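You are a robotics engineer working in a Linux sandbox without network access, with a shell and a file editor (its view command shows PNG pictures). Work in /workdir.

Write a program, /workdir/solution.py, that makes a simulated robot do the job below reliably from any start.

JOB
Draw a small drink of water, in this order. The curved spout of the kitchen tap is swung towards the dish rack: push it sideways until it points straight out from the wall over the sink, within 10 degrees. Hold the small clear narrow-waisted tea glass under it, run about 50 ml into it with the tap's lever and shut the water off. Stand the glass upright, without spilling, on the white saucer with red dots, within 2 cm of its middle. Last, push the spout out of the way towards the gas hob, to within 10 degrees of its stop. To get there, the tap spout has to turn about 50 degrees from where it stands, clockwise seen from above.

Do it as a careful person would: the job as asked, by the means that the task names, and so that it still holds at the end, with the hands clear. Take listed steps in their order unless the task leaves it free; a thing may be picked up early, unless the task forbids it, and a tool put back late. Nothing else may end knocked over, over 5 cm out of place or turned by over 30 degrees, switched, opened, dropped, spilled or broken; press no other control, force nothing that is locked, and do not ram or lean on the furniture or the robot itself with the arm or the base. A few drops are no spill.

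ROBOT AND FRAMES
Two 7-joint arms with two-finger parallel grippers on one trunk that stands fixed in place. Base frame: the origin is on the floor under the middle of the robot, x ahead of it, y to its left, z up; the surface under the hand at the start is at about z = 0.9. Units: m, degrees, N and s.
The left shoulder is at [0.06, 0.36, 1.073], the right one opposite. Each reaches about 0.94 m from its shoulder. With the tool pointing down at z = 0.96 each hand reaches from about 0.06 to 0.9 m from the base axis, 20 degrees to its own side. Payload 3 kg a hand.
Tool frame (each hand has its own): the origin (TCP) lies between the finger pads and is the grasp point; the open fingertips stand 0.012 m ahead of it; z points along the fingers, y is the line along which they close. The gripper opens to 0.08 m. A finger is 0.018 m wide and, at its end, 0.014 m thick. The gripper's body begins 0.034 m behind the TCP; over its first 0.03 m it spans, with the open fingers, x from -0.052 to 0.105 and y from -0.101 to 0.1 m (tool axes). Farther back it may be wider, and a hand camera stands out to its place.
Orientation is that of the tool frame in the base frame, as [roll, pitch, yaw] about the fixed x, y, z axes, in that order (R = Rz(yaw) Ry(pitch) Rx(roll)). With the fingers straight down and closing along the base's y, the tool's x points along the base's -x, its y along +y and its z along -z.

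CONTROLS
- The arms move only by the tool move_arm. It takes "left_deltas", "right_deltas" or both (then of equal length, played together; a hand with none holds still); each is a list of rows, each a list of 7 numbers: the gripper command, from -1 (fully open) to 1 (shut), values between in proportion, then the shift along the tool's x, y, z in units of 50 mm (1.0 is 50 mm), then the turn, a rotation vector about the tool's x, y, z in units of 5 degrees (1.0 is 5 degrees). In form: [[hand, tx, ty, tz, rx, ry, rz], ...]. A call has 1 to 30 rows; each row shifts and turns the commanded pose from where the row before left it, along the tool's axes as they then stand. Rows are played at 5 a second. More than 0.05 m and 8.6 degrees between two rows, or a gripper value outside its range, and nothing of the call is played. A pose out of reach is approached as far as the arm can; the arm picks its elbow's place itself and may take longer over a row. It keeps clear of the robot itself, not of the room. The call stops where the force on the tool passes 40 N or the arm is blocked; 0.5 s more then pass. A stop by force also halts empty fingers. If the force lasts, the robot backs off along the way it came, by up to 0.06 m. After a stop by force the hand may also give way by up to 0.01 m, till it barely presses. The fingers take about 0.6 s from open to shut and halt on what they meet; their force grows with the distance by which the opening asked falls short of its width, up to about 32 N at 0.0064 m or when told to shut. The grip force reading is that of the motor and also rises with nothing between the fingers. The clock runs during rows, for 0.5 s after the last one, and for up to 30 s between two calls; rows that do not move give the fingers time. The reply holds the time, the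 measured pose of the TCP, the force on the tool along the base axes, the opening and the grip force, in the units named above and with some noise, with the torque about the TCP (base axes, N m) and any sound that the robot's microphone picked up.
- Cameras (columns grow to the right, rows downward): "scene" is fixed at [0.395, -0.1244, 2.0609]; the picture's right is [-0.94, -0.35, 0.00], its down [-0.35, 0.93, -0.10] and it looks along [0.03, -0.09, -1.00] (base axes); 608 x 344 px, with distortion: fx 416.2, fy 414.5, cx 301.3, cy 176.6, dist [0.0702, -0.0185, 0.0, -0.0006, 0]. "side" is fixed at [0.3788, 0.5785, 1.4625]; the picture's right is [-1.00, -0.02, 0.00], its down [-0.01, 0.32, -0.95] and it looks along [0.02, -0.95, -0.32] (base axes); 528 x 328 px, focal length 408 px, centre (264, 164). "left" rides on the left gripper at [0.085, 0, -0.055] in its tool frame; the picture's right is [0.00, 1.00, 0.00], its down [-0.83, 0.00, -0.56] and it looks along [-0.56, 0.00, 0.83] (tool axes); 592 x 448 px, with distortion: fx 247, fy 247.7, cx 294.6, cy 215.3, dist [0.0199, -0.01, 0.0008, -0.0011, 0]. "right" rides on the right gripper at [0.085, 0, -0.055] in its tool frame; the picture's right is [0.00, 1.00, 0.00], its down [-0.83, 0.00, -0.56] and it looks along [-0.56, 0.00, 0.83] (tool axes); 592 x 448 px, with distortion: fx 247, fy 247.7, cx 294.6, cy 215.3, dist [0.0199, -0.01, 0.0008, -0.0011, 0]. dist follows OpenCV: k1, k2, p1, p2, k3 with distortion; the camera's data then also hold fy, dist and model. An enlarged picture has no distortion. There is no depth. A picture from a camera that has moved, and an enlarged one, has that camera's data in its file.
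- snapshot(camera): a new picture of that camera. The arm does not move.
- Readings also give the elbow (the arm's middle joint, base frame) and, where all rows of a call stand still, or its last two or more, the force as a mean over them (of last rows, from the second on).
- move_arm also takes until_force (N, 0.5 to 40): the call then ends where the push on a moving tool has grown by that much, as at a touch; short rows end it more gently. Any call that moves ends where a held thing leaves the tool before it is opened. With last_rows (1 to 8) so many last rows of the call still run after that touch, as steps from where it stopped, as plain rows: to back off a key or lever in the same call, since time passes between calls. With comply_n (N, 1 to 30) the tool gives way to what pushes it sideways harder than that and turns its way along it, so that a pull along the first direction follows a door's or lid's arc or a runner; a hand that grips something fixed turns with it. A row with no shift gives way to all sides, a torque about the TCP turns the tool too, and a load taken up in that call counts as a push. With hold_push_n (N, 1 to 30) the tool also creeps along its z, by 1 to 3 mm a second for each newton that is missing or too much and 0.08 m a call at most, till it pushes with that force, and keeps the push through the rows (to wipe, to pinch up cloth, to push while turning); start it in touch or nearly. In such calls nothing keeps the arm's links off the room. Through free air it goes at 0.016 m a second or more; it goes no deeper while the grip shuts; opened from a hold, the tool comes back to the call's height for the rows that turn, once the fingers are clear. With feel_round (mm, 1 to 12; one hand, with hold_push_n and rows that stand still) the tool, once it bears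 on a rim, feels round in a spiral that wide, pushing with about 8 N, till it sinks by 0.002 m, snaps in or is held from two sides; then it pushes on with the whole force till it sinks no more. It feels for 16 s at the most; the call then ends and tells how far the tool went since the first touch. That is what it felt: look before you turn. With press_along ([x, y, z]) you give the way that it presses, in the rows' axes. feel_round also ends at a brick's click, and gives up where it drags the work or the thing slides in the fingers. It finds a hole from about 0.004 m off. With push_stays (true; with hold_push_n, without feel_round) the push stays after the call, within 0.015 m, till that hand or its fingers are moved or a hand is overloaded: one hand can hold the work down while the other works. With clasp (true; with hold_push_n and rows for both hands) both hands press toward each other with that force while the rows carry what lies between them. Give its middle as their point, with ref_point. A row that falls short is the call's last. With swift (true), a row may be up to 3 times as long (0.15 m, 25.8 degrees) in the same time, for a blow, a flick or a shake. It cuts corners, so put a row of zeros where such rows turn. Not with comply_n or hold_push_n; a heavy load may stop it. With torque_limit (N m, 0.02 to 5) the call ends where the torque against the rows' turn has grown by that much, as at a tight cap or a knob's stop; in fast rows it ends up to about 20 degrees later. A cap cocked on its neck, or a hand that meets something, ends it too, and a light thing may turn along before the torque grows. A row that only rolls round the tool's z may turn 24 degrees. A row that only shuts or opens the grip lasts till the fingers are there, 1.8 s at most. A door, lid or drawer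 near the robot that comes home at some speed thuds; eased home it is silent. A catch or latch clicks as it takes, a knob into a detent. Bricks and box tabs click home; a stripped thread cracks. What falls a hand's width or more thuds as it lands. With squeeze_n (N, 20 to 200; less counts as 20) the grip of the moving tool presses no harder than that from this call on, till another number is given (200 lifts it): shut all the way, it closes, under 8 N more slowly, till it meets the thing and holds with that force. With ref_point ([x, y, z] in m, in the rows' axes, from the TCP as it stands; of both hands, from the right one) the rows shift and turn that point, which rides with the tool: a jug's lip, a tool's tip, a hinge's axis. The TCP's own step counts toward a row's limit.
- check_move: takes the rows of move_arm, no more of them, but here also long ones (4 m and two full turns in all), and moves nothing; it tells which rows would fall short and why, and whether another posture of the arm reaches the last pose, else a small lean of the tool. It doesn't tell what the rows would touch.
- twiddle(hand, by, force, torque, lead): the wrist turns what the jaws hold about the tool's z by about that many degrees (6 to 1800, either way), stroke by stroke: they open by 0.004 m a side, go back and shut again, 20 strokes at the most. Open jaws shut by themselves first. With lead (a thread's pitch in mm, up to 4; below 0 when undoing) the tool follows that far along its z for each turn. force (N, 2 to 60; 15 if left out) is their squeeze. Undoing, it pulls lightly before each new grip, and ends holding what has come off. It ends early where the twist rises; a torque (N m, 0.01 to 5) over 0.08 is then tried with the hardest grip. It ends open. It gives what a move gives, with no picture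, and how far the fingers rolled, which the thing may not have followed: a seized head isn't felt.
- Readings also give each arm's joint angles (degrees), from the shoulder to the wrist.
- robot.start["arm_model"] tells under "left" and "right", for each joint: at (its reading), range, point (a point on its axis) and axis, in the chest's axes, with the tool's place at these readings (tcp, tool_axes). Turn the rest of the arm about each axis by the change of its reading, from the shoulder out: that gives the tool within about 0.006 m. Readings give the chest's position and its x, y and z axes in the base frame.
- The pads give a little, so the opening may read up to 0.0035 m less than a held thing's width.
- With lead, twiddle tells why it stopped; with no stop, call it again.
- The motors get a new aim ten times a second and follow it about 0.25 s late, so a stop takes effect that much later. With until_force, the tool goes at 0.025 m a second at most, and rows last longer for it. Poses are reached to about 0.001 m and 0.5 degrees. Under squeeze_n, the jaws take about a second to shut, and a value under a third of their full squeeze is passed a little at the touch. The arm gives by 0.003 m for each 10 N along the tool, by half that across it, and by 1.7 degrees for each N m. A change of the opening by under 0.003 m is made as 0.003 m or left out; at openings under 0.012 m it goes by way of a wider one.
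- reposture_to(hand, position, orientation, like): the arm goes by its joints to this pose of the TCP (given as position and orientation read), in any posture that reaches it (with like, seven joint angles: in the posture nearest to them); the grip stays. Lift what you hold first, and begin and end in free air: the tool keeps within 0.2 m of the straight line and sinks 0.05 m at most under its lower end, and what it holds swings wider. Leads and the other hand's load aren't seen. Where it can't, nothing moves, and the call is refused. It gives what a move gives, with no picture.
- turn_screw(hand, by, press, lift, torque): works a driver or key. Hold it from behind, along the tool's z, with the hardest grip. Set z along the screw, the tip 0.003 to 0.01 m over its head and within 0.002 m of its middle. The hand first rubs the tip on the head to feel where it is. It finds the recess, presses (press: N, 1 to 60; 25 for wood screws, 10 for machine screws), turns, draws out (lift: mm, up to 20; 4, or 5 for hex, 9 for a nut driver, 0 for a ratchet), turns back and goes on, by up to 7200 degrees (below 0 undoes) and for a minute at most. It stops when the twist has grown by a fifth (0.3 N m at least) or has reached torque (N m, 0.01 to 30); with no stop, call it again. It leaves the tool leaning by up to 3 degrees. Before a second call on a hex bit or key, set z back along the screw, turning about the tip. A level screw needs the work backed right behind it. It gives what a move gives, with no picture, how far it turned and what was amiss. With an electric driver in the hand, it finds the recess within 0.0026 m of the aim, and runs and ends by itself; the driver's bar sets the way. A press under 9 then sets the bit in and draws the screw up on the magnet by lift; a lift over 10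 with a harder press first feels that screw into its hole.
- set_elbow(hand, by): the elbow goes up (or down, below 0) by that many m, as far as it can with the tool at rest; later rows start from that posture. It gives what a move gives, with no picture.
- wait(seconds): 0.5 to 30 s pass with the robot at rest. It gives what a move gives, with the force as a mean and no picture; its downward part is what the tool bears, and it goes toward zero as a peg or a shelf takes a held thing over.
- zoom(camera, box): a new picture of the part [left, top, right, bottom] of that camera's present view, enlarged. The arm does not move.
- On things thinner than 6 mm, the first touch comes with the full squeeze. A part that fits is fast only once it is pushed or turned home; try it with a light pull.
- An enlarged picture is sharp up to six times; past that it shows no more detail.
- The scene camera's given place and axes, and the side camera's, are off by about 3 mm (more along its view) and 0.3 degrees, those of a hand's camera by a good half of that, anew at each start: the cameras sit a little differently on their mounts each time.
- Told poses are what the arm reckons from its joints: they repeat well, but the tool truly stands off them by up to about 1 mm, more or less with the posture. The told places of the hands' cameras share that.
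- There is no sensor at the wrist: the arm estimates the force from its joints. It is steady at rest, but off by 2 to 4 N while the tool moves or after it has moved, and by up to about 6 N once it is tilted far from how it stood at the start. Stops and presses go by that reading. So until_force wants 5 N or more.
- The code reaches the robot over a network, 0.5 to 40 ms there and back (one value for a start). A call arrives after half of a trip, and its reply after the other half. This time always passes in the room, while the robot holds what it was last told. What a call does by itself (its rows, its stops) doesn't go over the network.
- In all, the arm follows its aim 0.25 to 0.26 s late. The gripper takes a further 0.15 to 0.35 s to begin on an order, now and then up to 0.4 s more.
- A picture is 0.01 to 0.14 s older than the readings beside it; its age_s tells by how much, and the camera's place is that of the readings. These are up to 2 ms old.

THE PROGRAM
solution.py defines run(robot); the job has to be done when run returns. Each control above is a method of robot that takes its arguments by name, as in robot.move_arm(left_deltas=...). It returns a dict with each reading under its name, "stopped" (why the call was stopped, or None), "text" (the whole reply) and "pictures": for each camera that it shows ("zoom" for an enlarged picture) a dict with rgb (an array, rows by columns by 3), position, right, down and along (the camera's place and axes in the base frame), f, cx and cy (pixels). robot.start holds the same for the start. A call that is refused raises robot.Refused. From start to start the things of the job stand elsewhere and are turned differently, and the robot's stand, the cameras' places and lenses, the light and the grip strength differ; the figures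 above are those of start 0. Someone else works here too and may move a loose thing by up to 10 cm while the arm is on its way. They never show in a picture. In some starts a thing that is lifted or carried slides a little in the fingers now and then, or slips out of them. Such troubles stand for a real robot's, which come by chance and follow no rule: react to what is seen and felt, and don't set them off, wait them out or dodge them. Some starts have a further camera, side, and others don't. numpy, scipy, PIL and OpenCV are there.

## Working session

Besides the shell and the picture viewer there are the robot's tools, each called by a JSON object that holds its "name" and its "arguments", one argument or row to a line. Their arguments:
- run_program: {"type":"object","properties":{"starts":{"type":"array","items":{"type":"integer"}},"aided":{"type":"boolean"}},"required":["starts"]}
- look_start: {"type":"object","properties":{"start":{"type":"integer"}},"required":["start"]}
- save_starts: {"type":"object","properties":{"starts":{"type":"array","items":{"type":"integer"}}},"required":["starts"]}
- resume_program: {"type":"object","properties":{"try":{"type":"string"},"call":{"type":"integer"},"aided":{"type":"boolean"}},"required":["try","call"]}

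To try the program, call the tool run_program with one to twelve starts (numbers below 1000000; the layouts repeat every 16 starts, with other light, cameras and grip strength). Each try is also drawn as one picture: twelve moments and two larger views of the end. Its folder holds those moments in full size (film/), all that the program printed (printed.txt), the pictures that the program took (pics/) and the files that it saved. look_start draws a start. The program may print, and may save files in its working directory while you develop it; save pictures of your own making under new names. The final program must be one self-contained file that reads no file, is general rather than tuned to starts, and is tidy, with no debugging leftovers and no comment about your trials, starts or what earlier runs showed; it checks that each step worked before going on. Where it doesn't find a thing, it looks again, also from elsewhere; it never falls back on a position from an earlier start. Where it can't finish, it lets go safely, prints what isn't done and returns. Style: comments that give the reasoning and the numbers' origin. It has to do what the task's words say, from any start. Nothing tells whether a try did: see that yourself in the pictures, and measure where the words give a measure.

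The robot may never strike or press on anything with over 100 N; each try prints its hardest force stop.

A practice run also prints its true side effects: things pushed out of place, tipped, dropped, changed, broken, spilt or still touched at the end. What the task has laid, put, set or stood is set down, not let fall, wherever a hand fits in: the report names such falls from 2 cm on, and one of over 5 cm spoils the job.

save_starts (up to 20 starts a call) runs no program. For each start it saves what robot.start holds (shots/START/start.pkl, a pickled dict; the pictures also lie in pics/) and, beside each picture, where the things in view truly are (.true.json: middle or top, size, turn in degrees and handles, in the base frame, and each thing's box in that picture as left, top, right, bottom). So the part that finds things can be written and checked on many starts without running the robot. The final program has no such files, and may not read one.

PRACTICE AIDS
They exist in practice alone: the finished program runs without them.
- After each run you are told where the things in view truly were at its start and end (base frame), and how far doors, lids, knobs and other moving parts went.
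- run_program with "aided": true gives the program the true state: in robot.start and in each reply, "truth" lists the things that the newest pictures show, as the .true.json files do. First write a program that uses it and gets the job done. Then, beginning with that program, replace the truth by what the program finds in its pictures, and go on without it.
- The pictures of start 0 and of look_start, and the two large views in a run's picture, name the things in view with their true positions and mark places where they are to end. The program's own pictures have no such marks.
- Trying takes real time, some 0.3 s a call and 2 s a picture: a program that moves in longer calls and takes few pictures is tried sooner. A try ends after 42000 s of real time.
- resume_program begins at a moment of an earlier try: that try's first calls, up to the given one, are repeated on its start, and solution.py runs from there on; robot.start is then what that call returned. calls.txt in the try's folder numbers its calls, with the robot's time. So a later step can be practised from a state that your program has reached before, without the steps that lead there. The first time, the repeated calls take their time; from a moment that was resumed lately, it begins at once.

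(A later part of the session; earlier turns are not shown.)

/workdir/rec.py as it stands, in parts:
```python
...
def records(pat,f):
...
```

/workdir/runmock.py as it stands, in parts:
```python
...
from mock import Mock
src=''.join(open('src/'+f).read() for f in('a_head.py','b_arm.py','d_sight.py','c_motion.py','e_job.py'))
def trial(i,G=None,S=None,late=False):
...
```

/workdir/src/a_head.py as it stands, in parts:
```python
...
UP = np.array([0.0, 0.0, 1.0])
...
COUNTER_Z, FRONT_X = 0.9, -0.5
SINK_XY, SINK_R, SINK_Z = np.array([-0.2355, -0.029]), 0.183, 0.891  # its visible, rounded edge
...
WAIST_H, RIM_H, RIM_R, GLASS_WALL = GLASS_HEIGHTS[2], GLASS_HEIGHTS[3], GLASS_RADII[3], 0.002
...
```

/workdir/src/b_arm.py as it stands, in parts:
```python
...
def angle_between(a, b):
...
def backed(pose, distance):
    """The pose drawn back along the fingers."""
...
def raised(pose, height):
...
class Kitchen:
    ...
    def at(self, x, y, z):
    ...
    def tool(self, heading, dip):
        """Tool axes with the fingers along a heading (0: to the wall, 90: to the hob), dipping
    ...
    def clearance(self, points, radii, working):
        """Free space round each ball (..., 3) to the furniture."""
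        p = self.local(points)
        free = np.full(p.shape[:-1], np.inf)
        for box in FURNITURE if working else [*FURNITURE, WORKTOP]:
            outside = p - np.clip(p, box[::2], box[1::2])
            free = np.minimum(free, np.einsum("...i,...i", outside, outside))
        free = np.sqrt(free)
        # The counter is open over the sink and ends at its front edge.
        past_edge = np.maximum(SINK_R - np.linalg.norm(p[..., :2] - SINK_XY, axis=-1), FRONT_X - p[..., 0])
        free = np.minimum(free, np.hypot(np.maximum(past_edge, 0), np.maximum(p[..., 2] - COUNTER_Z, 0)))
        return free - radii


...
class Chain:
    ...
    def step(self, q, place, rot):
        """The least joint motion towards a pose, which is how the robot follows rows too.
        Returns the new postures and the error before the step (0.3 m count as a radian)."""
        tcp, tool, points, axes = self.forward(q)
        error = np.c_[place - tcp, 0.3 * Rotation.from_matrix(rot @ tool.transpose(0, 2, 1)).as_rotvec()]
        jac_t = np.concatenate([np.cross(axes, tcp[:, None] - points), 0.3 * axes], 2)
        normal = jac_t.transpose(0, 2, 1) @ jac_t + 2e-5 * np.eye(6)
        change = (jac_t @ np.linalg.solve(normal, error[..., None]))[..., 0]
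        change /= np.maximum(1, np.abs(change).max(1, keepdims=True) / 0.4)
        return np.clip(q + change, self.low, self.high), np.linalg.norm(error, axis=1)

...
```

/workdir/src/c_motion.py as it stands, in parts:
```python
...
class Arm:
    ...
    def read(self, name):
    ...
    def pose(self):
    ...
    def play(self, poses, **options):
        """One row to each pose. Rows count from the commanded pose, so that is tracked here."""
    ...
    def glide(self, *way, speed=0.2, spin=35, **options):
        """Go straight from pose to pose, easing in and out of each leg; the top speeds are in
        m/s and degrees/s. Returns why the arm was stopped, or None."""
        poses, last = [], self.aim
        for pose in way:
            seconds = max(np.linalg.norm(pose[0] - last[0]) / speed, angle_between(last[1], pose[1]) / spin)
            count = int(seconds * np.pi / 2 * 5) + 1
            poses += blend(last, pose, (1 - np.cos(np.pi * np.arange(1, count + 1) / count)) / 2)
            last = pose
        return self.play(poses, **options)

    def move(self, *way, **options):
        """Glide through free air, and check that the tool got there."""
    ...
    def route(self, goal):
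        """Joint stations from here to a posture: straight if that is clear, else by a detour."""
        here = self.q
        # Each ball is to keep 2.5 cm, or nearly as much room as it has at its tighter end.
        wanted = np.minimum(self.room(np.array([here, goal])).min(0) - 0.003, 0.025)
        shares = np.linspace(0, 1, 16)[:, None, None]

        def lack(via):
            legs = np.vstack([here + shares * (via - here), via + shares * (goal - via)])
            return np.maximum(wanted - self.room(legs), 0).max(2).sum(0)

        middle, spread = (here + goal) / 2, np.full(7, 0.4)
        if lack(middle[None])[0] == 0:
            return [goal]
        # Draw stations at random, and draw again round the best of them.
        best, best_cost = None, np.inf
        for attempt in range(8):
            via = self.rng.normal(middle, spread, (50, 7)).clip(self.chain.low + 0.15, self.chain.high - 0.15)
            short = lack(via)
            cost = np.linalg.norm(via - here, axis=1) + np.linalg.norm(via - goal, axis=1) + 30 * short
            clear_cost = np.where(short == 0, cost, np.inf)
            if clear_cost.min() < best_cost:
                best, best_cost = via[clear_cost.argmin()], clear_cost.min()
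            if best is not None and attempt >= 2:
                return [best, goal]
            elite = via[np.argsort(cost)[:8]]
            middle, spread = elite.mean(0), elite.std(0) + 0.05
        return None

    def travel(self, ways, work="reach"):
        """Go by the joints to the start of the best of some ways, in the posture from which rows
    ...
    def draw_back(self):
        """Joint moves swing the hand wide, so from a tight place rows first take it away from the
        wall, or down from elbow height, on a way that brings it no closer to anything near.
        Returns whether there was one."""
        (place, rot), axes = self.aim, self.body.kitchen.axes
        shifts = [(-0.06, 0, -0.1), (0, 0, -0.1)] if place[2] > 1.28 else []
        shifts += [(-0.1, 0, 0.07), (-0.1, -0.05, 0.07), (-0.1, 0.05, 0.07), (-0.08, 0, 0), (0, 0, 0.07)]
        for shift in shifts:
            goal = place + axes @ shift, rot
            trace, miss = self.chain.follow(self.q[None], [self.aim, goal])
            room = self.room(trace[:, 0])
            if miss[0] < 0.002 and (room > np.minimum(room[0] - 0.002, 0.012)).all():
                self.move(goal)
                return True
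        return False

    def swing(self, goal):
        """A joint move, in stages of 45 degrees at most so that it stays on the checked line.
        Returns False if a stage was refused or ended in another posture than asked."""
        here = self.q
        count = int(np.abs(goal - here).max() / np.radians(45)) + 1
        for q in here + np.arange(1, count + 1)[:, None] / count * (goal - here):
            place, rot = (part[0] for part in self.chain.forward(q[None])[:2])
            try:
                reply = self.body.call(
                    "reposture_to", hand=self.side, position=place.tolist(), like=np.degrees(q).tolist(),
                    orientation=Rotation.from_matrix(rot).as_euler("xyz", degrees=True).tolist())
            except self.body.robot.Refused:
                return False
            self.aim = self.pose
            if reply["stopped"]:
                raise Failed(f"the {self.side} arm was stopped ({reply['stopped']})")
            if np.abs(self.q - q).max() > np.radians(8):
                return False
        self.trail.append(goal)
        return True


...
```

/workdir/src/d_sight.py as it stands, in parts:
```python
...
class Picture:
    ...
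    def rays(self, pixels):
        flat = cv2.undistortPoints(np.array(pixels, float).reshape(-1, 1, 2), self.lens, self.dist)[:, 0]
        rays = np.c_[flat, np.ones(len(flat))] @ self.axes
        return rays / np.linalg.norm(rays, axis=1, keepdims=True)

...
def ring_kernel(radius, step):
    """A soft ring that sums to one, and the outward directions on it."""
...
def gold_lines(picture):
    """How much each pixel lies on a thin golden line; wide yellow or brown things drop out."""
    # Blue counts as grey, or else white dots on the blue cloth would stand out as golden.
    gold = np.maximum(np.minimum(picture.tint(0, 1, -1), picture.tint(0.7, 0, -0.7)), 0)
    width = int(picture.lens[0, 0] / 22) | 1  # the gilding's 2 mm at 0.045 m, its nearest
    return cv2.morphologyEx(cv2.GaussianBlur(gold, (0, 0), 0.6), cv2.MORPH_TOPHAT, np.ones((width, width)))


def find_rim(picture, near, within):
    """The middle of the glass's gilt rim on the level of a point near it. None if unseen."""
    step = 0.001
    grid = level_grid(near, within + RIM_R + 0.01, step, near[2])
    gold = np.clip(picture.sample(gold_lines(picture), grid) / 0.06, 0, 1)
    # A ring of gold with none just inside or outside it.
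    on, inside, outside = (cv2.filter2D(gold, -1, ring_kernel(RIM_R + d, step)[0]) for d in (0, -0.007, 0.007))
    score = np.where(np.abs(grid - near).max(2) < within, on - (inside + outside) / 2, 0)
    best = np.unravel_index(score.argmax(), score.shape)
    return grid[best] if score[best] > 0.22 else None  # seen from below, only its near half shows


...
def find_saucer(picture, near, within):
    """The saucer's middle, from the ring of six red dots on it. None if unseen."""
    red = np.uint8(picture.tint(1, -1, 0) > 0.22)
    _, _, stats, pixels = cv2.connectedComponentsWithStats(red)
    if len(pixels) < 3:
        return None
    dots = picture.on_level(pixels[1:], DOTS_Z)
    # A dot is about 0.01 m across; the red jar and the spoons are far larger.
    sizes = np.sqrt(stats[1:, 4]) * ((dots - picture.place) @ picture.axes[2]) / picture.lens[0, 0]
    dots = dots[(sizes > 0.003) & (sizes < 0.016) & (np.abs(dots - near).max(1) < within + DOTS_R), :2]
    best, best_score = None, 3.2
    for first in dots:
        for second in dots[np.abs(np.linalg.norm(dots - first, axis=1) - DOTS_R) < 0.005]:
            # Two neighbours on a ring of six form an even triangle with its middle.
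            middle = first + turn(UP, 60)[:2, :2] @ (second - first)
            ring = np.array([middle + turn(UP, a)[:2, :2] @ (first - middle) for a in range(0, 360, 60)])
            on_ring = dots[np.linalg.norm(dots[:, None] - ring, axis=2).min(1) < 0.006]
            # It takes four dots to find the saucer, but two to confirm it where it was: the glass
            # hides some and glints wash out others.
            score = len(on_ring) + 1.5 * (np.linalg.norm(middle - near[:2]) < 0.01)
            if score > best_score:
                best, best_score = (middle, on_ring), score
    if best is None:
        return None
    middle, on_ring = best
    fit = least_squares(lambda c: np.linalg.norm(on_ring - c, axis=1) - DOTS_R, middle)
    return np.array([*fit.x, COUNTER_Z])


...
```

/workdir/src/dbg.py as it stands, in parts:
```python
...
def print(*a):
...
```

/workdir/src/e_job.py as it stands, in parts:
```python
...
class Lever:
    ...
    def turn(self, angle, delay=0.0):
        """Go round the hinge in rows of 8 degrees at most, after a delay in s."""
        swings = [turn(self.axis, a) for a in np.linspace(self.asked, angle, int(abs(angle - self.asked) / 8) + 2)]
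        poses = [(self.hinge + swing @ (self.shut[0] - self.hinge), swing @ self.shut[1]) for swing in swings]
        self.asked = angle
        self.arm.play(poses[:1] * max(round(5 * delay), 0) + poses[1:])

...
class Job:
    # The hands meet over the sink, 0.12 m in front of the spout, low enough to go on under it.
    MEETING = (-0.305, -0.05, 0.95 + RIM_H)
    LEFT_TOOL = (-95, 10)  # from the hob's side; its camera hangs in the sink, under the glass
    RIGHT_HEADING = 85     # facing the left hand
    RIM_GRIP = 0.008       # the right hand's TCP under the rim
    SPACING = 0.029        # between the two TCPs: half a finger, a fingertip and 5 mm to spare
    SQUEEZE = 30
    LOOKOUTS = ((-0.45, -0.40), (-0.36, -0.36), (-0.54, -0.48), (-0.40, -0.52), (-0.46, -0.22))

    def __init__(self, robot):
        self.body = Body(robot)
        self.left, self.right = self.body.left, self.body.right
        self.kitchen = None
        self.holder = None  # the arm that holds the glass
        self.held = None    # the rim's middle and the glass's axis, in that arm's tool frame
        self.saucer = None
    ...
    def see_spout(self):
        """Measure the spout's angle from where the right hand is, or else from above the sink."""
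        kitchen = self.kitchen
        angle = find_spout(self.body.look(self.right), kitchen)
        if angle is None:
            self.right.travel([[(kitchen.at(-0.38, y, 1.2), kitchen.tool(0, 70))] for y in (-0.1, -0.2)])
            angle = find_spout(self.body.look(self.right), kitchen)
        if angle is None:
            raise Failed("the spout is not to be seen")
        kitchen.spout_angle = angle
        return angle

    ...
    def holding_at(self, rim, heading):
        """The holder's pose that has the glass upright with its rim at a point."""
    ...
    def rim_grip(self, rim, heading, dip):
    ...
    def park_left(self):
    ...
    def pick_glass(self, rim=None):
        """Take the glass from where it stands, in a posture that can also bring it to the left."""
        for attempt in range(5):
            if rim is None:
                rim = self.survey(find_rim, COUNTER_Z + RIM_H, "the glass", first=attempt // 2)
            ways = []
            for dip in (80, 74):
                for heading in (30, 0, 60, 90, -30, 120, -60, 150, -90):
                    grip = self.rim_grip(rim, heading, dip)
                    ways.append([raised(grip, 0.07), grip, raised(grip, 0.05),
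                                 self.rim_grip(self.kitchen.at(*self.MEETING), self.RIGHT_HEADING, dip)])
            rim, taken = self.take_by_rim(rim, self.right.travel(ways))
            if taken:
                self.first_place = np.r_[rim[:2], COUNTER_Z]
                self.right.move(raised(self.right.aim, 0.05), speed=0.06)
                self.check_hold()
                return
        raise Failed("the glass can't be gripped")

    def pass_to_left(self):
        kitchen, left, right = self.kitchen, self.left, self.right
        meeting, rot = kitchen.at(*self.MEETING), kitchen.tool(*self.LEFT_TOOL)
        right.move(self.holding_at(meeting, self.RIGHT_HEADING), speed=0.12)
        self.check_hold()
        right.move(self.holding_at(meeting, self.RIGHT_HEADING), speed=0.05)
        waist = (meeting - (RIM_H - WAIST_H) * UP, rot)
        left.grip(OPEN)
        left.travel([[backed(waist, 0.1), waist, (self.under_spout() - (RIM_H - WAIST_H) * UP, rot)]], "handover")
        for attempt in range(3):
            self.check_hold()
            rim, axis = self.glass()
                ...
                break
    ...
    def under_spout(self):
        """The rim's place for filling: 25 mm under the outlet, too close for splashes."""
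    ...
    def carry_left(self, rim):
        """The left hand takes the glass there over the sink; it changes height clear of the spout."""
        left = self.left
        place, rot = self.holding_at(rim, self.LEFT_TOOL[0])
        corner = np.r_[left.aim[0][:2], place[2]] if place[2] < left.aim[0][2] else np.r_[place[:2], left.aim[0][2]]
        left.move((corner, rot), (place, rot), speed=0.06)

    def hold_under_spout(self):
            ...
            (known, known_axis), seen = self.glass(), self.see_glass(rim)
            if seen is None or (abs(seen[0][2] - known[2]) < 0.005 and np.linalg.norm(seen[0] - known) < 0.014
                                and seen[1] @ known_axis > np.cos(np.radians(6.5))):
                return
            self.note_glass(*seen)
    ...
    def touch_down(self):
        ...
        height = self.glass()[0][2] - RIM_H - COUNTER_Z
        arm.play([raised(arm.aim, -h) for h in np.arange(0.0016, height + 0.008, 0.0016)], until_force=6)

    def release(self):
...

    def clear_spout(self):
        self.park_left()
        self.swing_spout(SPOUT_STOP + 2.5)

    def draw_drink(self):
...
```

```bash
cd /workdir && python3 - <<'EOF'
def sub(f,pairs):
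    s=open('src/'+f).read()
    for a,b in pairs:
        assert s.count(a)==1,(f,a)
        s=s.replace(a,b)
    open('src/'+f,'w').write(s)
sub('b_arm.py',[
("""        past_edge = np.maximum(SINK_R - np.linalg.norm(p[..., :2] - SINK_XY, axis=-1), FRONT_X - p[..., 0])
        free = np.minimum(free, np.hypot(np.maximum(past_edge, 0), np.maximum(p[..., 2] - COUNTER_Z, 0)))
        return free - radii
""","""        in_sink = SINK_R - np.linalg.norm(p[..., :2] - SINK_XY, axis=-1)
        past_edge = np.maximum(in_sink, FRONT_X - p[..., 0]).clip(0)
        return np.minimum(free, np.hypot(past_edge, (p[..., 2] - COUNTER_Z).clip(0))) - radii
"""),
("""        error = np.c_[place - tcp, 0.3 * Rotation.from_matrix(rot @ tool.transpose(0, 2, 1)).as_rotvec()]
""","""        spin = Rotation.from_matrix(rot @ tool.transpose(0, 2, 1)).as_rotvec()
        error = np.c_[place - tcp, 0.3 * spin]
"""),
])
sub('c_motion.py',[
("""            seconds = max(np.linalg.norm(pose[0] - last[0]) / speed, angle_between(last[1], pose[1]) / spin)
""","""            seconds = max(np.linalg.norm(pose[0] - last[0]) / speed,
                          angle_between(last[1], pose[1]) / spin)
"""),
("""            via = self.rng.normal(middle, spread, (50, 7)).clip(self.chain.low + 0.15, self.chain.high - 0.15)
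""","""            via = self.rng.normal(middle, spread, (50, 7))
            via = via.clip(self.chain.low + 0.15, self.chain.high - 0.15)
"""),
("""        shifts += [(-0.1, 0, 0.07), (-0.1, -0.05, 0.07), (-0.1, 0.05, 0.07), (-0.08, 0, 0), (0, 0, 0.07)]
""","""        shifts += [(-0.1, y, 0.07) for y in (0, -0.05, 0.05)] + [(-0.08, 0, 0), (0, 0, 0.07)]
"""),
("""                    "reposture_to", hand=self.side, position=place.tolist(), like=np.degrees(q).tolist(),
                    orientation""","""                    "reposture_to", hand=self.side, like=np.degrees(q).tolist(), position=place.tolist(),
                    orientation""".replace('like=np.degrees(q).tolist(), position=place.tolist(),','like=np.degrees(q).tolist(),\n                    position=place.tolist(),')),
])
sub('d_sight.py',[
("""        flat = cv2.undistortPoints(np.array(pixels, float).reshape(-1, 1, 2), self.lens, self.dist)[:, 0]
""","""        pixels = np.array(pixels, float).reshape(-1, 1, 2)
        flat = cv2.undistortPoints(pixels, self.lens, self.dist)[:, 0]
"""),
("""    return cv2.morphologyEx(cv2.GaussianBlur(gold, (0, 0), 0.6), cv2.MORPH_TOPHAT, np.ones((width, width)))
""","""    gold = cv2.GaussianBlur(gold, (0, 0), 0.6)
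    return cv2.morphologyEx(gold, cv2.MORPH_TOPHAT, np.ones((width, width)))
"""),
("""    on, inside, outside = (cv2.filter2D(gold, -1, ring_kernel(RIM_R + d, step)[0]) for d in (0, -0.007, 0.007))
""","""    on, inside, outside = (cv2.filter2D(gold, -1, ring_kernel(RIM_R + d, step)[0])
                           for d in (0, -0.007, 0.007))
"""),
("""            ring = np.array([middle + turn(UP, a)[:2, :2] @ (first - middle) for a in range(0, 360, 60)])
""","""            ring = [middle + turn(UP, a)[:2, :2] @ (first - middle) for a in range(0, 360, 60)]
"""),
("    best, best_score = None, 3.2\n","    best, best_score = None, 3\n"),
])
sub('e_job.py',[
("""        swings = [turn(self.axis, a) for a in np.linspace(self.asked, angle, int(abs(angle - self.asked) / 8) + 2)]
        poses = [(self.hinge + swing @ (self.shut[0] - self.hinge), swing @ self.shut[1]) for swing in swings]
""","""        angles = np.linspace(self.asked, angle, int(abs(angle - self.asked) / 8) + 2)
        poses = [(self.hinge + swing @ (self.shut[0] - self.hinge), swing @ self.shut[1])
                 for swing in (turn(self.axis, a) for a in angles)]
"""),
("""            self.right.travel([[(kitchen.at(-0.38, y, 1.2), kitchen.tool(0, 70))] for y in (-0.1, -0.2)])
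""","""            self.right.travel([[(kitchen.at(-0.38, y, 1.2), kitchen.tool(0, 70))]
                               for y in (-0.1, -0.2)])
"""),
("""            for dip in (80, 74):
                for heading in (30, 0, 60, 90, -30, 120, -60, 150, -90):
                    grip = self.rim_grip(rim, heading, dip)
                    ways.append([raised(grip, 0.07), grip, raised(grip, 0.05),
                                 self.rim_grip(self.kitchen.at(*self.MEETING), self.RIGHT_HEADING, dip)])
""","""            for dip in self.DIPS:
                meeting = self.rim_grip(self.kitchen.at(*self.MEETING), self.RIGHT_HEADING, dip)
                for heading in (30, 0, 60, 90, -30, 120, -60, 150, -90):
                    grip = self.rim_grip(rim, heading, dip)
                    ways.append([raised(grip, 0.07), grip, raised(grip, 0.05), meeting])
"""),
("""            for dip in (80, 74):
                grip = self.rim_grip(rim, self.RIGHT_HEADING, dip)
""","""            for dip in self.DIPS:
                grip = self.rim_grip(rim, self.RIGHT_HEADING, dip)
"""),
("""    RIM_GRIP = 0.008 ""","""    DIPS = (80, 74)        # of the right hand: steep, yet its camera still looks into the rim
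    RIM_GRIP = 0.008 """),
("""    SQUEEZE = 30
    LOOKOUTS = """,
"""    SQUEEZE = 30           # N, about all that the jaws have
    # From 0.3 m over these points the right camera sees all of the worktop between sink and rack.
    LOOKOUTS = """),
("""        left.travel([[backed(waist, 0.1), waist, (self.under_spout() - (RIM_H - WAIST_H) * UP, rot)]], "handover")
""","""        filling = (self.under_spout() - (RIM_H - WAIST_H) * UP, rot)
        left.travel([[backed(waist, 0.1), waist, filling]], "handover")
"""),
("""        left = self.left
        place, rot = self.holding_at(rim, self.LEFT_TOOL[0])
        corner = np.r_[left.aim[0][:2], place[2]] if place[2] < left.aim[0][2] else np.r_[place[:2], left.aim[0][2]]
        left.move((corner, rot), (place, rot), speed=0.06)
""","""        here, (place, rot) = self.left.aim[0], self.holding_at(rim, self.LEFT_TOOL[0])
        corner = np.r_[here[:2], place[2]] if place[2] < here[2] else np.r_[place[:2], here[2]]
        self.left.move((corner, rot), (place, rot), speed=0.06)
"""),
("""            if seen is None or (abs(seen[0][2] - known[2]) < 0.005 and np.linalg.norm(seen[0] - known) < 0.014
""","""            if seen is None or (abs(seen[0][2] - known[2]) < 0.005
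                                and np.linalg.norm(seen[0] - known) < 0.014
"""),
("""        arm.play([raised(arm.aim, -h) for h in np.arange(0.0016, height + 0.008, 0.0016)], until_force=6)
""","""        depths = np.arange(0.0016, height + 0.008, 0.0016)
        arm.play([raised(arm.aim, -depth) for depth in depths], until_force=6)
"""),
("""    def clear_spout(self):
        self.park_left()
""","""    def clear_spout(self):
        \"\"\"Aim just short of the stop, by what the eye may err, so as not to bear on it.\"\"\"
        self.park_left()
"""),
])
EOF
./build.sh; OMP_NUM_THREADS=1 python3 runmock.py 0 5 | cut -c1-150;  OMP_NUM_THREADS=1 python3 - <<'EOF'
from rec import *
n=m=0
for path,p,r in records('runs/02[5-7]*','find_saucer'):
    x=find_saucer(p,*r['args']); n+=1; m+=x is None or np.linalg.norm((x-r['saucer']['centre'])[:2])>0.01
print(n,m)
EOF
```

```text
0 None None ok  cpu 8.5 t 135 calls 81 rep 28 etz 0.049 l0:25 r-back r3:34 r2:34 r1:29 l0:15 r0:33 r0:25 r0:34 r13:19 l0:25 r4:33 [('joint', (21, 'l',
5 None None ok  cpu 9.2 t 141 calls 85 rep 29 etz 0.071 l-back l2:33 r-back r2:34 r0:35 r1:33 l0:16 r0:34 r0:25 r0:35 r6:33 l2:33 r2:33 [('row', (16, 
65 0
```

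```bash
cd /workdir && ls && cat build.sh && wc -l src/*.py && ls runs | tail -5
```

```text
build.sh
dev.py
exp.py
exp2.py
kin.py
lib0.py
mock.py
mont.py
pics
plan_dev.py
rec.py
runmock.py
runs
shots
sight.py
solution.py
src
start0
t1.py
t10.py
t11.py
t12.py
t2.py
t20.py
t21.py
t22.py
t3.py
t30.py
t31.py
t32.py
t33.py
t34.py
t35.py
t35b.py
t36.py
t37.py
t38.py
t39.py
t4.py
t40.py
t5.py
t50.py
t51.py
t52.py
t53.py
t54.py
t55.py
t56.py
t57.py
t58.py
t59.py
t6.py
t60.py
t61.py
t62.py
t7.py
t8.py
t9.py
v
x_fault.py
x_pour.py
x_walk.py
#!/bin/bash
cd /workdir; cat src/a_head.py src/b_arm.py src/d_sight.py src/c_motion.py src/e_job.py > solution.py
if [ "$1" != final ]; then cat src/dbg.py $1 >> solution.py; fi
   71 src/a_head.py
  179 src/b_arm.py
  237 src/c_motion.py
  258 src/d_sight.py
   77 src/dbg.py
  510 src/e_job.py
 1332 total
026_start38
026_start42
027_start37
027_start38
027_start42
```

```bash
cd /workdir && cat src/a_head.py src/b_arm.py
```

```text
"""Draw 50 ml of water at the kitchen tap and serve it on the saucer.

The tap's lever is on the right, beyond the left arm's reach, and so are the glass and the saucer.
So the right hand swings the spout, fetches the glass by its rim and passes it to the left hand,
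which holds it by the waist under the spout while the right works the lever. Then the right takes
it back, stands it on the saucer and swings the spout away.

Everything is found with the hand cameras. Lengths are in m and angles in degrees.
"""
from itertools import product

import cv2
import numpy as np
from scipy.optimize import least_squares
from scipy.spatial import KDTree
from scipy.spatial.transform import Rotation
from scipy.stats import theilslopes

UP = np.array([0.0, 0.0, 1.0])
OPEN = 0.08

# The kitchen's fittings, measured in pictures. Its frame has the origin on the floor under the
# spout's pivot, x towards the wall and y towards the hob. Where it lies is found anew each time.
COUNTER_Z, FRONT_X = 0.9, -0.5
SINK_XY, SINK_R, SINK_Z = np.array([-0.2355, -0.029]), 0.183, 0.891  # its visible, rounded edge
FURNITURE = np.array([  # boxes: x from, x to, y from, y to, z from, z to
    [-2.00, -0.50, -2.000, -0.385, 0.000, 0.900],    # side counter
    [0.070, 0.500, -2.000, 2.000, 0.000, 3.000],     # back wall
    [-0.26, 0.100, -2.000, -0.084, 1.385, 3.000],    # wall cupboard, with handles
    [-2.00, 0.100, -2.000, -0.640, 1.385, 3.000],    # side cupboards
    [-2.00, 0.100, -2.000, -0.800, 0.900, 1.385],    # side shelf
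    [-0.22, 0.060, -0.800, -0.370, 0.900, 1.025],    # dish rack
    [-0.20, -0.08, -0.530, -0.390, 0.900, 1.110],    # its spoons
    [-0.41, -0.25, -0.830, -0.670, 0.900, 1.020],    # bowls
    [-0.75, -0.50, -0.850, -0.650, 0.900, 1.030],    # tall glasses
    [-0.165, -0.075, -0.345, -0.255, 0.900, 1.000],  # jar
    [-0.03, 0.060, -0.300, -0.100, 0.900, 0.955],    # caddy
    [-0.03, 0.045, -0.185, -0.125, 0.900, 1.075],    # soap pump
    [-0.07, 0.050, 0.200, 0.320, 0.900, 1.150],      # flower pot
    [-0.47, -0.29, 0.220, 0.440, 0.900, 0.955],      # cloth
    [-0.50, 0.050, 0.440, 2.000, 0.900, 0.980],      # hob
    [-0.50, 0.050, 0.520, 2.000, 0.900, 1.150],      # its pots
    [-0.25, 0.100, 0.520, 2.000, 1.150, 3.000],      # the open window sash above them
    [-0.50, 0.100, 0.780, 2.000, 1.150, 3.000],
])
WORKTOP = np.array([-0.60, -0.18, -0.65, -0.15, 0.900, 0.990])  # where glass and saucer may be
SLEEVE = np.array([(0.177, 1.065), (0.167, 1.125)])  # the spout's mint sleeve: reach and z of its ends
SLEEVE_R, OUTLET_REACH, OUTLET_Z = 0.014, 0.183, 1.047
SPOUT_STOP = -35                       # on the hob's side; 0 is straight out
LEVER_HINGE = (-0.012, -0.066, 0.960)  # the lever lifts about y
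LEVER_GRIP = (-0.085, -0.073, 0.972)   # 14 mm in from its tip

# The glass's outline (heights over its foot, and radii): foot, belly, waist and gilt rim.
GLASS_HEIGHTS, GLASS_RADII = (0.0, 0.022, 0.050, 0.086), (0.0178, 0.0238, 0.0187, 0.0262)
WAIST_H, RIM_H, RIM_R, GLASS_WALL = GLASS_HEIGHTS[2], GLASS_HEIGHTS[3], GLASS_RADII[3], 0.002
EMPTY_LEVEL, DRINK_ML = 0.011, 50  # the water starts on top of the thick foot
GAUGE = 0.85  # measured by volume, the glass holds this share of what its outline suggests
LEVELS = np.arange(0.008, 0.072, 0.0005)  # the heights at which the water is looked for
DOTS_R, DOTS_Z, SAUCER_R = 0.0412, 0.912, 0.05  # the saucer's ring of dots, and its edge


class Failed(Exception):
    """A step can't be done; the text says why."""


class NoWay(Failed):
    """No posture gets there clear of the room; nothing has moved."""


class Dropped(Failed):
    """The glass has left the hand."""


# ---------------------------------------------------------------- geometry

def turn(axis, degrees):
    return Rotation.from_rotvec(np.radians(degrees) * np.asarray(axis, float)).as_matrix()


def angle_between(a, b):
    return np.degrees(Rotation.from_matrix(a.T @ b).magnitude())


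def blend(a, b, shares):
    """Poses on the straight way from pose a to pose b."""
    spin = Rotation.from_matrix(a[1].T @ b[1]).as_rotvec()
    return [(a[0] + s * (b[0] - a[0]), a[1] @ Rotation.from_rotvec(s * spin).as_matrix())
            for s in shares]


def backed(pose, distance):
    """The pose drawn back along the fingers."""
    return pose[0] - distance * pose[1][:, 2], pose[1]


def raised(pose, height):
    return pose[0] + height * UP, pose[1]


class Kitchen:
    """The kitchen's frame in the base frame, and what stands in the arms' way."""

    def __init__(self, tap_xy, yaw):
        self.origin = np.array([*tap_xy, 0.0])
        self.axes = turn(UP, yaw)
        self.spout_angle = None

    def at(self, x, y, z):
        return self.origin + self.axes @ [x, y, z]

    def local(self, points):
        return (points - self.origin) @ self.axes

    def tool(self, heading, dip):
        """Tool axes with the fingers along a heading (0: to the wall, 90: to the hob), dipping
        below the level; they close level, and the camera is on the lower side."""
        return (self.axes @ turn(UP, heading) @ turn([0, 1, 0], dip - 90)
                @ np.diag([-1.0, 1.0, -1.0]))

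    def on_spout(self, angle, reach, z):
        """A point in the spout's plane; angle 0 is straight out, the rack's side is positive."""
        a = np.radians(angle)
        return self.at(-reach * np.cos(a), -reach * np.sin(a), z)

    def tap_balls(self):
        """The tap as balls: column, half-round arch, sleeve and lever."""
        line = [(0.0, z) for z in np.arange(0.92, 1.11, 0.02)]
        line += [(0.084 * (1 - np.cos(a)), 1.115 + 0.084 * np.sin(a)) for a in np.linspace(0, 3, 14)]
        line += [(0.170, 1.11), (0.174, 1.09), (0.177, 1.07), (0.180, 1.055)]
        points = [self.on_spout(self.spout_angle, *p) for p in line]
        points += [self.at(-0.012 - 0.088 * s, -0.066 - 0.008 * s, 0.96 + 0.014 * s)
                   for s in np.linspace(0, 1, 6)]
        return np.array(points), np.r_[[0.026] * 3, [0.013] * (len(line) - 7), [0.017] * 4, [0.007] * 6]

    def clearance(self, points, radii, working):
        """Free space round each ball (..., 3) to the furniture."""
        p = self.local(points)
        free = np.full(p.shape[:-1], np.inf)
        for box in FURNITURE if working else [*FURNITURE, WORKTOP]:
            outside = p - np.clip(p, box[::2], box[1::2])
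            free = np.minimum(free, np.einsum("...i,...i", outside, outside))
        free = np.sqrt(free)
        # The counter is open over the sink and ends at its front edge.
        in_sink = SINK_R - np.linalg.norm(p[..., :2] - SINK_XY, axis=-1)
        past_edge = np.maximum(in_sink, FRONT_X - p[..., 0]).clip(0)
        return np.minimum(free, np.hypot(past_edge, (p[..., 2] - COUNTER_Z).clip(0))) - radii


def gaps(points, radii, others, other_radii):
    """Free space round each ball (..., M, 3) to the nearest of some other balls (..., K, 3)."""
    squares = ((points ** 2).sum(-1)[..., None] + (others ** 2).sum(-1)[..., None, :]
               - 2 * points @ np.swapaxes(others, -1, -2))
    return (np.sqrt(np.maximum(squares, 0)) - other_radii).min(-1) - radii


class Chain:
    """One arm's kinematics, from robot.start, for many postures at once (rows of q, radians)."""

    # The hand as balls (x, y, z, radius in the tool frame): the open fingers, the body (0.2 wide,
    # from 0.034 behind the TCP), its corners, the camera, the block opposite it and the last link.
    HAND = np.array([(0, y, z, 0.013) for y in (-0.047, 0.047) for z in (0.0, -0.02)]
                    + [(0, y, z, r) for y in np.linspace(-0.078, 0.078, 5)
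                       for z, r in ((-0.056, 0.024), (-0.08, 0.028))]
                    + [(x, y, -0.09, 0.018) for x in (-0.015, 0.015) for y in (-0.087, 0.087)]
                    + [(0.085, 0, -0.055, 0.025), (0.06, 0, -0.09, 0.02), (-0.037, 0, -0.058, 0.018)]
                    + [(0, 0, -0.125, 0.05)] + [(0, 0, z, 0.046) for z in (-0.16, -0.2, -0.24)])
    FINGERS = 4
    # Links, wrist first: 5 + 7 balls of wrist and forearm, 2 of the elbow, 9 from there down.
    RADII = np.r_[HAND[:, 3], [0.05] * 5, [0.04] * 3, [0.06] * 4, [0.065] * 2, [0.06] * 4,
                  [0.065] * 2, [0.075] * 3]
    MOVING = len(RADII) - 5

    def __init__(self, start, side):
        model = start["arm_model"][side]
        chest, chest_axes = np.array(start["chest position"]), np.array(start["chest axes"])
        self.q0 = np.radians(model["at"])
        self.low, self.high = np.radians(model["range"]).T
        self.points = chest + np.array(model["point"]) @ chest_axes
        axes = np.array(model["axis"]) @ chest_axes
        self.axes = axes / np.linalg.norm(axes, axis=1, keepdims=True)
        self.cross = np.cross(np.eye(3), self.axes[:, None, :])
        self.tcp = chest + np.array(model["tcp"]) @ chest_axes
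        self.tool = Rotation.from_matrix((np.array(model["tool_axes"]) @ chest_axes).T).as_matrix()

    def forward(self, q):
        """TCP, tool axes, and each joint's point and axis."""
        rot, shift = np.tile(np.eye(3), (len(q), 1, 1)), np.zeros((len(q), 3))
        points, axes = [], []
        for point, axis, cross, angle in zip(self.points, self.axes, self.cross, (q - self.q0).T):
            points.append(rot @ point + shift)
            axes.append(rot @ axis)
            angle = angle[:, None, None]
            rot = rot @ (np.eye(3) + np.sin(angle) * cross + (1 - np.cos(angle)) * (cross @ cross))
            shift = points[-1] - rot @ point
        return rot @ self.tcp + shift, rot @ self.tool, np.stack(points, 1), np.stack(axes, 1)

    def step(self, q, place, rot):
        """The least joint motion towards a pose, which is how the robot follows rows too.
        Returns the new postures and the error before the step (0.3 m count as a radian)."""
        tcp, tool, points, axes = self.forward(q)
        spin = Rotation.from_matrix(rot @ tool.transpose(0, 2, 1)).as_rotvec()
        error = np.c_[place - tcp, 0.3 * spin]
        jac_t = np.concatenate([np.cross(axes, tcp[:, None] - points), 0.3 * axes], 2)
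        normal = jac_t.transpose(0, 2, 1) @ jac_t + 2e-5 * np.eye(6)
        change = (jac_t @ np.linalg.solve(normal, error[..., None]))[..., 0]
        change /= np.maximum(1, np.abs(change).max(1, keepdims=True) / 0.4)
        return np.clip(q + change, self.low, self.high), np.linalg.norm(error, axis=1)

    def postures(self, pose, near):
        """Postures that reach a pose: one near the given one, the others with the elbow all round."""
        rng = np.random.default_rng(0)
        middle = (self.low + self.high) / 2
        q = np.vstack([near, near + rng.normal(0, 0.35, (40, 7)),
                       middle + (self.high - self.low) * rng.uniform(-0.35, 0.35, (80, 7))])
        for _ in range(25):
            q, error = self.step(q, *pose)
        q = q[error < 1e-3]
        return q[np.sort(np.unique(np.round(q / 0.15), axis=0, return_index=True)[1])]

    def follow(self, q, way):
        """The postures (steps, N, 7) through which rows along a way lead, and the worst miss."""
        trace, miss = [q], np.zeros(len(q))
        for a, b in zip(way, way[1:]):
            count = int(max(np.linalg.norm(b[0] - a[0]) / 0.02, angle_between(a[1], b[1]) / 4)) + 1
            for pose in blend(a, b, np.arange(1, count + 1) / count):
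                for _ in range(3):
                    q, error = self.step(q, *pose)
                trace.append(q)
                miss = np.maximum(miss, error)
        return np.array(trace), miss

    def balls(self, q):
        """Ball middles that cover the arm; the links' sizes are those of this make of arm."""
        tcp, tool, points, axes = self.forward(q)
        shoulder, upper, elbow, wrist = (points[:, i] for i in (1, 2, 3, 4))
        back = axes[:, 4] * np.sign((axes[:, 4] * (elbow - wrist)).sum(1, keepdims=True))
        links = [wrist + s * axes[:, 5] for s in (-0.04, 0, 0.04, 0.085)]
        links += [(wrist + tcp - 0.207 * tool[:, :, 2]) / 2]
        links += [wrist + 0.075 * axes[:, 5] + s * back for s in (0.07, 0.13, 0.19)]
        links += [wrist + s * back for s in (0.2, 0.26, 0.32, 0.38)]
        links += [elbow + s * axes[:, 3] for s in (-0.055, 0.055)]
        links += [shoulder + s * (upper - shoulder) for s in (1, 0.8, 0.55, 0.3)]
        links += [shoulder + s * axes[:, 1] for s in (-0.06, 0.06)]
        links += [shoulder - s * UP for s in (0.1, 0.2, 0.3)]
        hand = tcp[:, None] + self.HAND[:, :3] @ tool.transpose(0, 2, 1)
        return np.concatenate([hand, np.stack(links, 1)], 1)

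    def margin(self, q):
        """Degrees to the nearest joint limit."""
        return np.degrees(np.minimum(q - self.low, self.high - q).min(-1))
```

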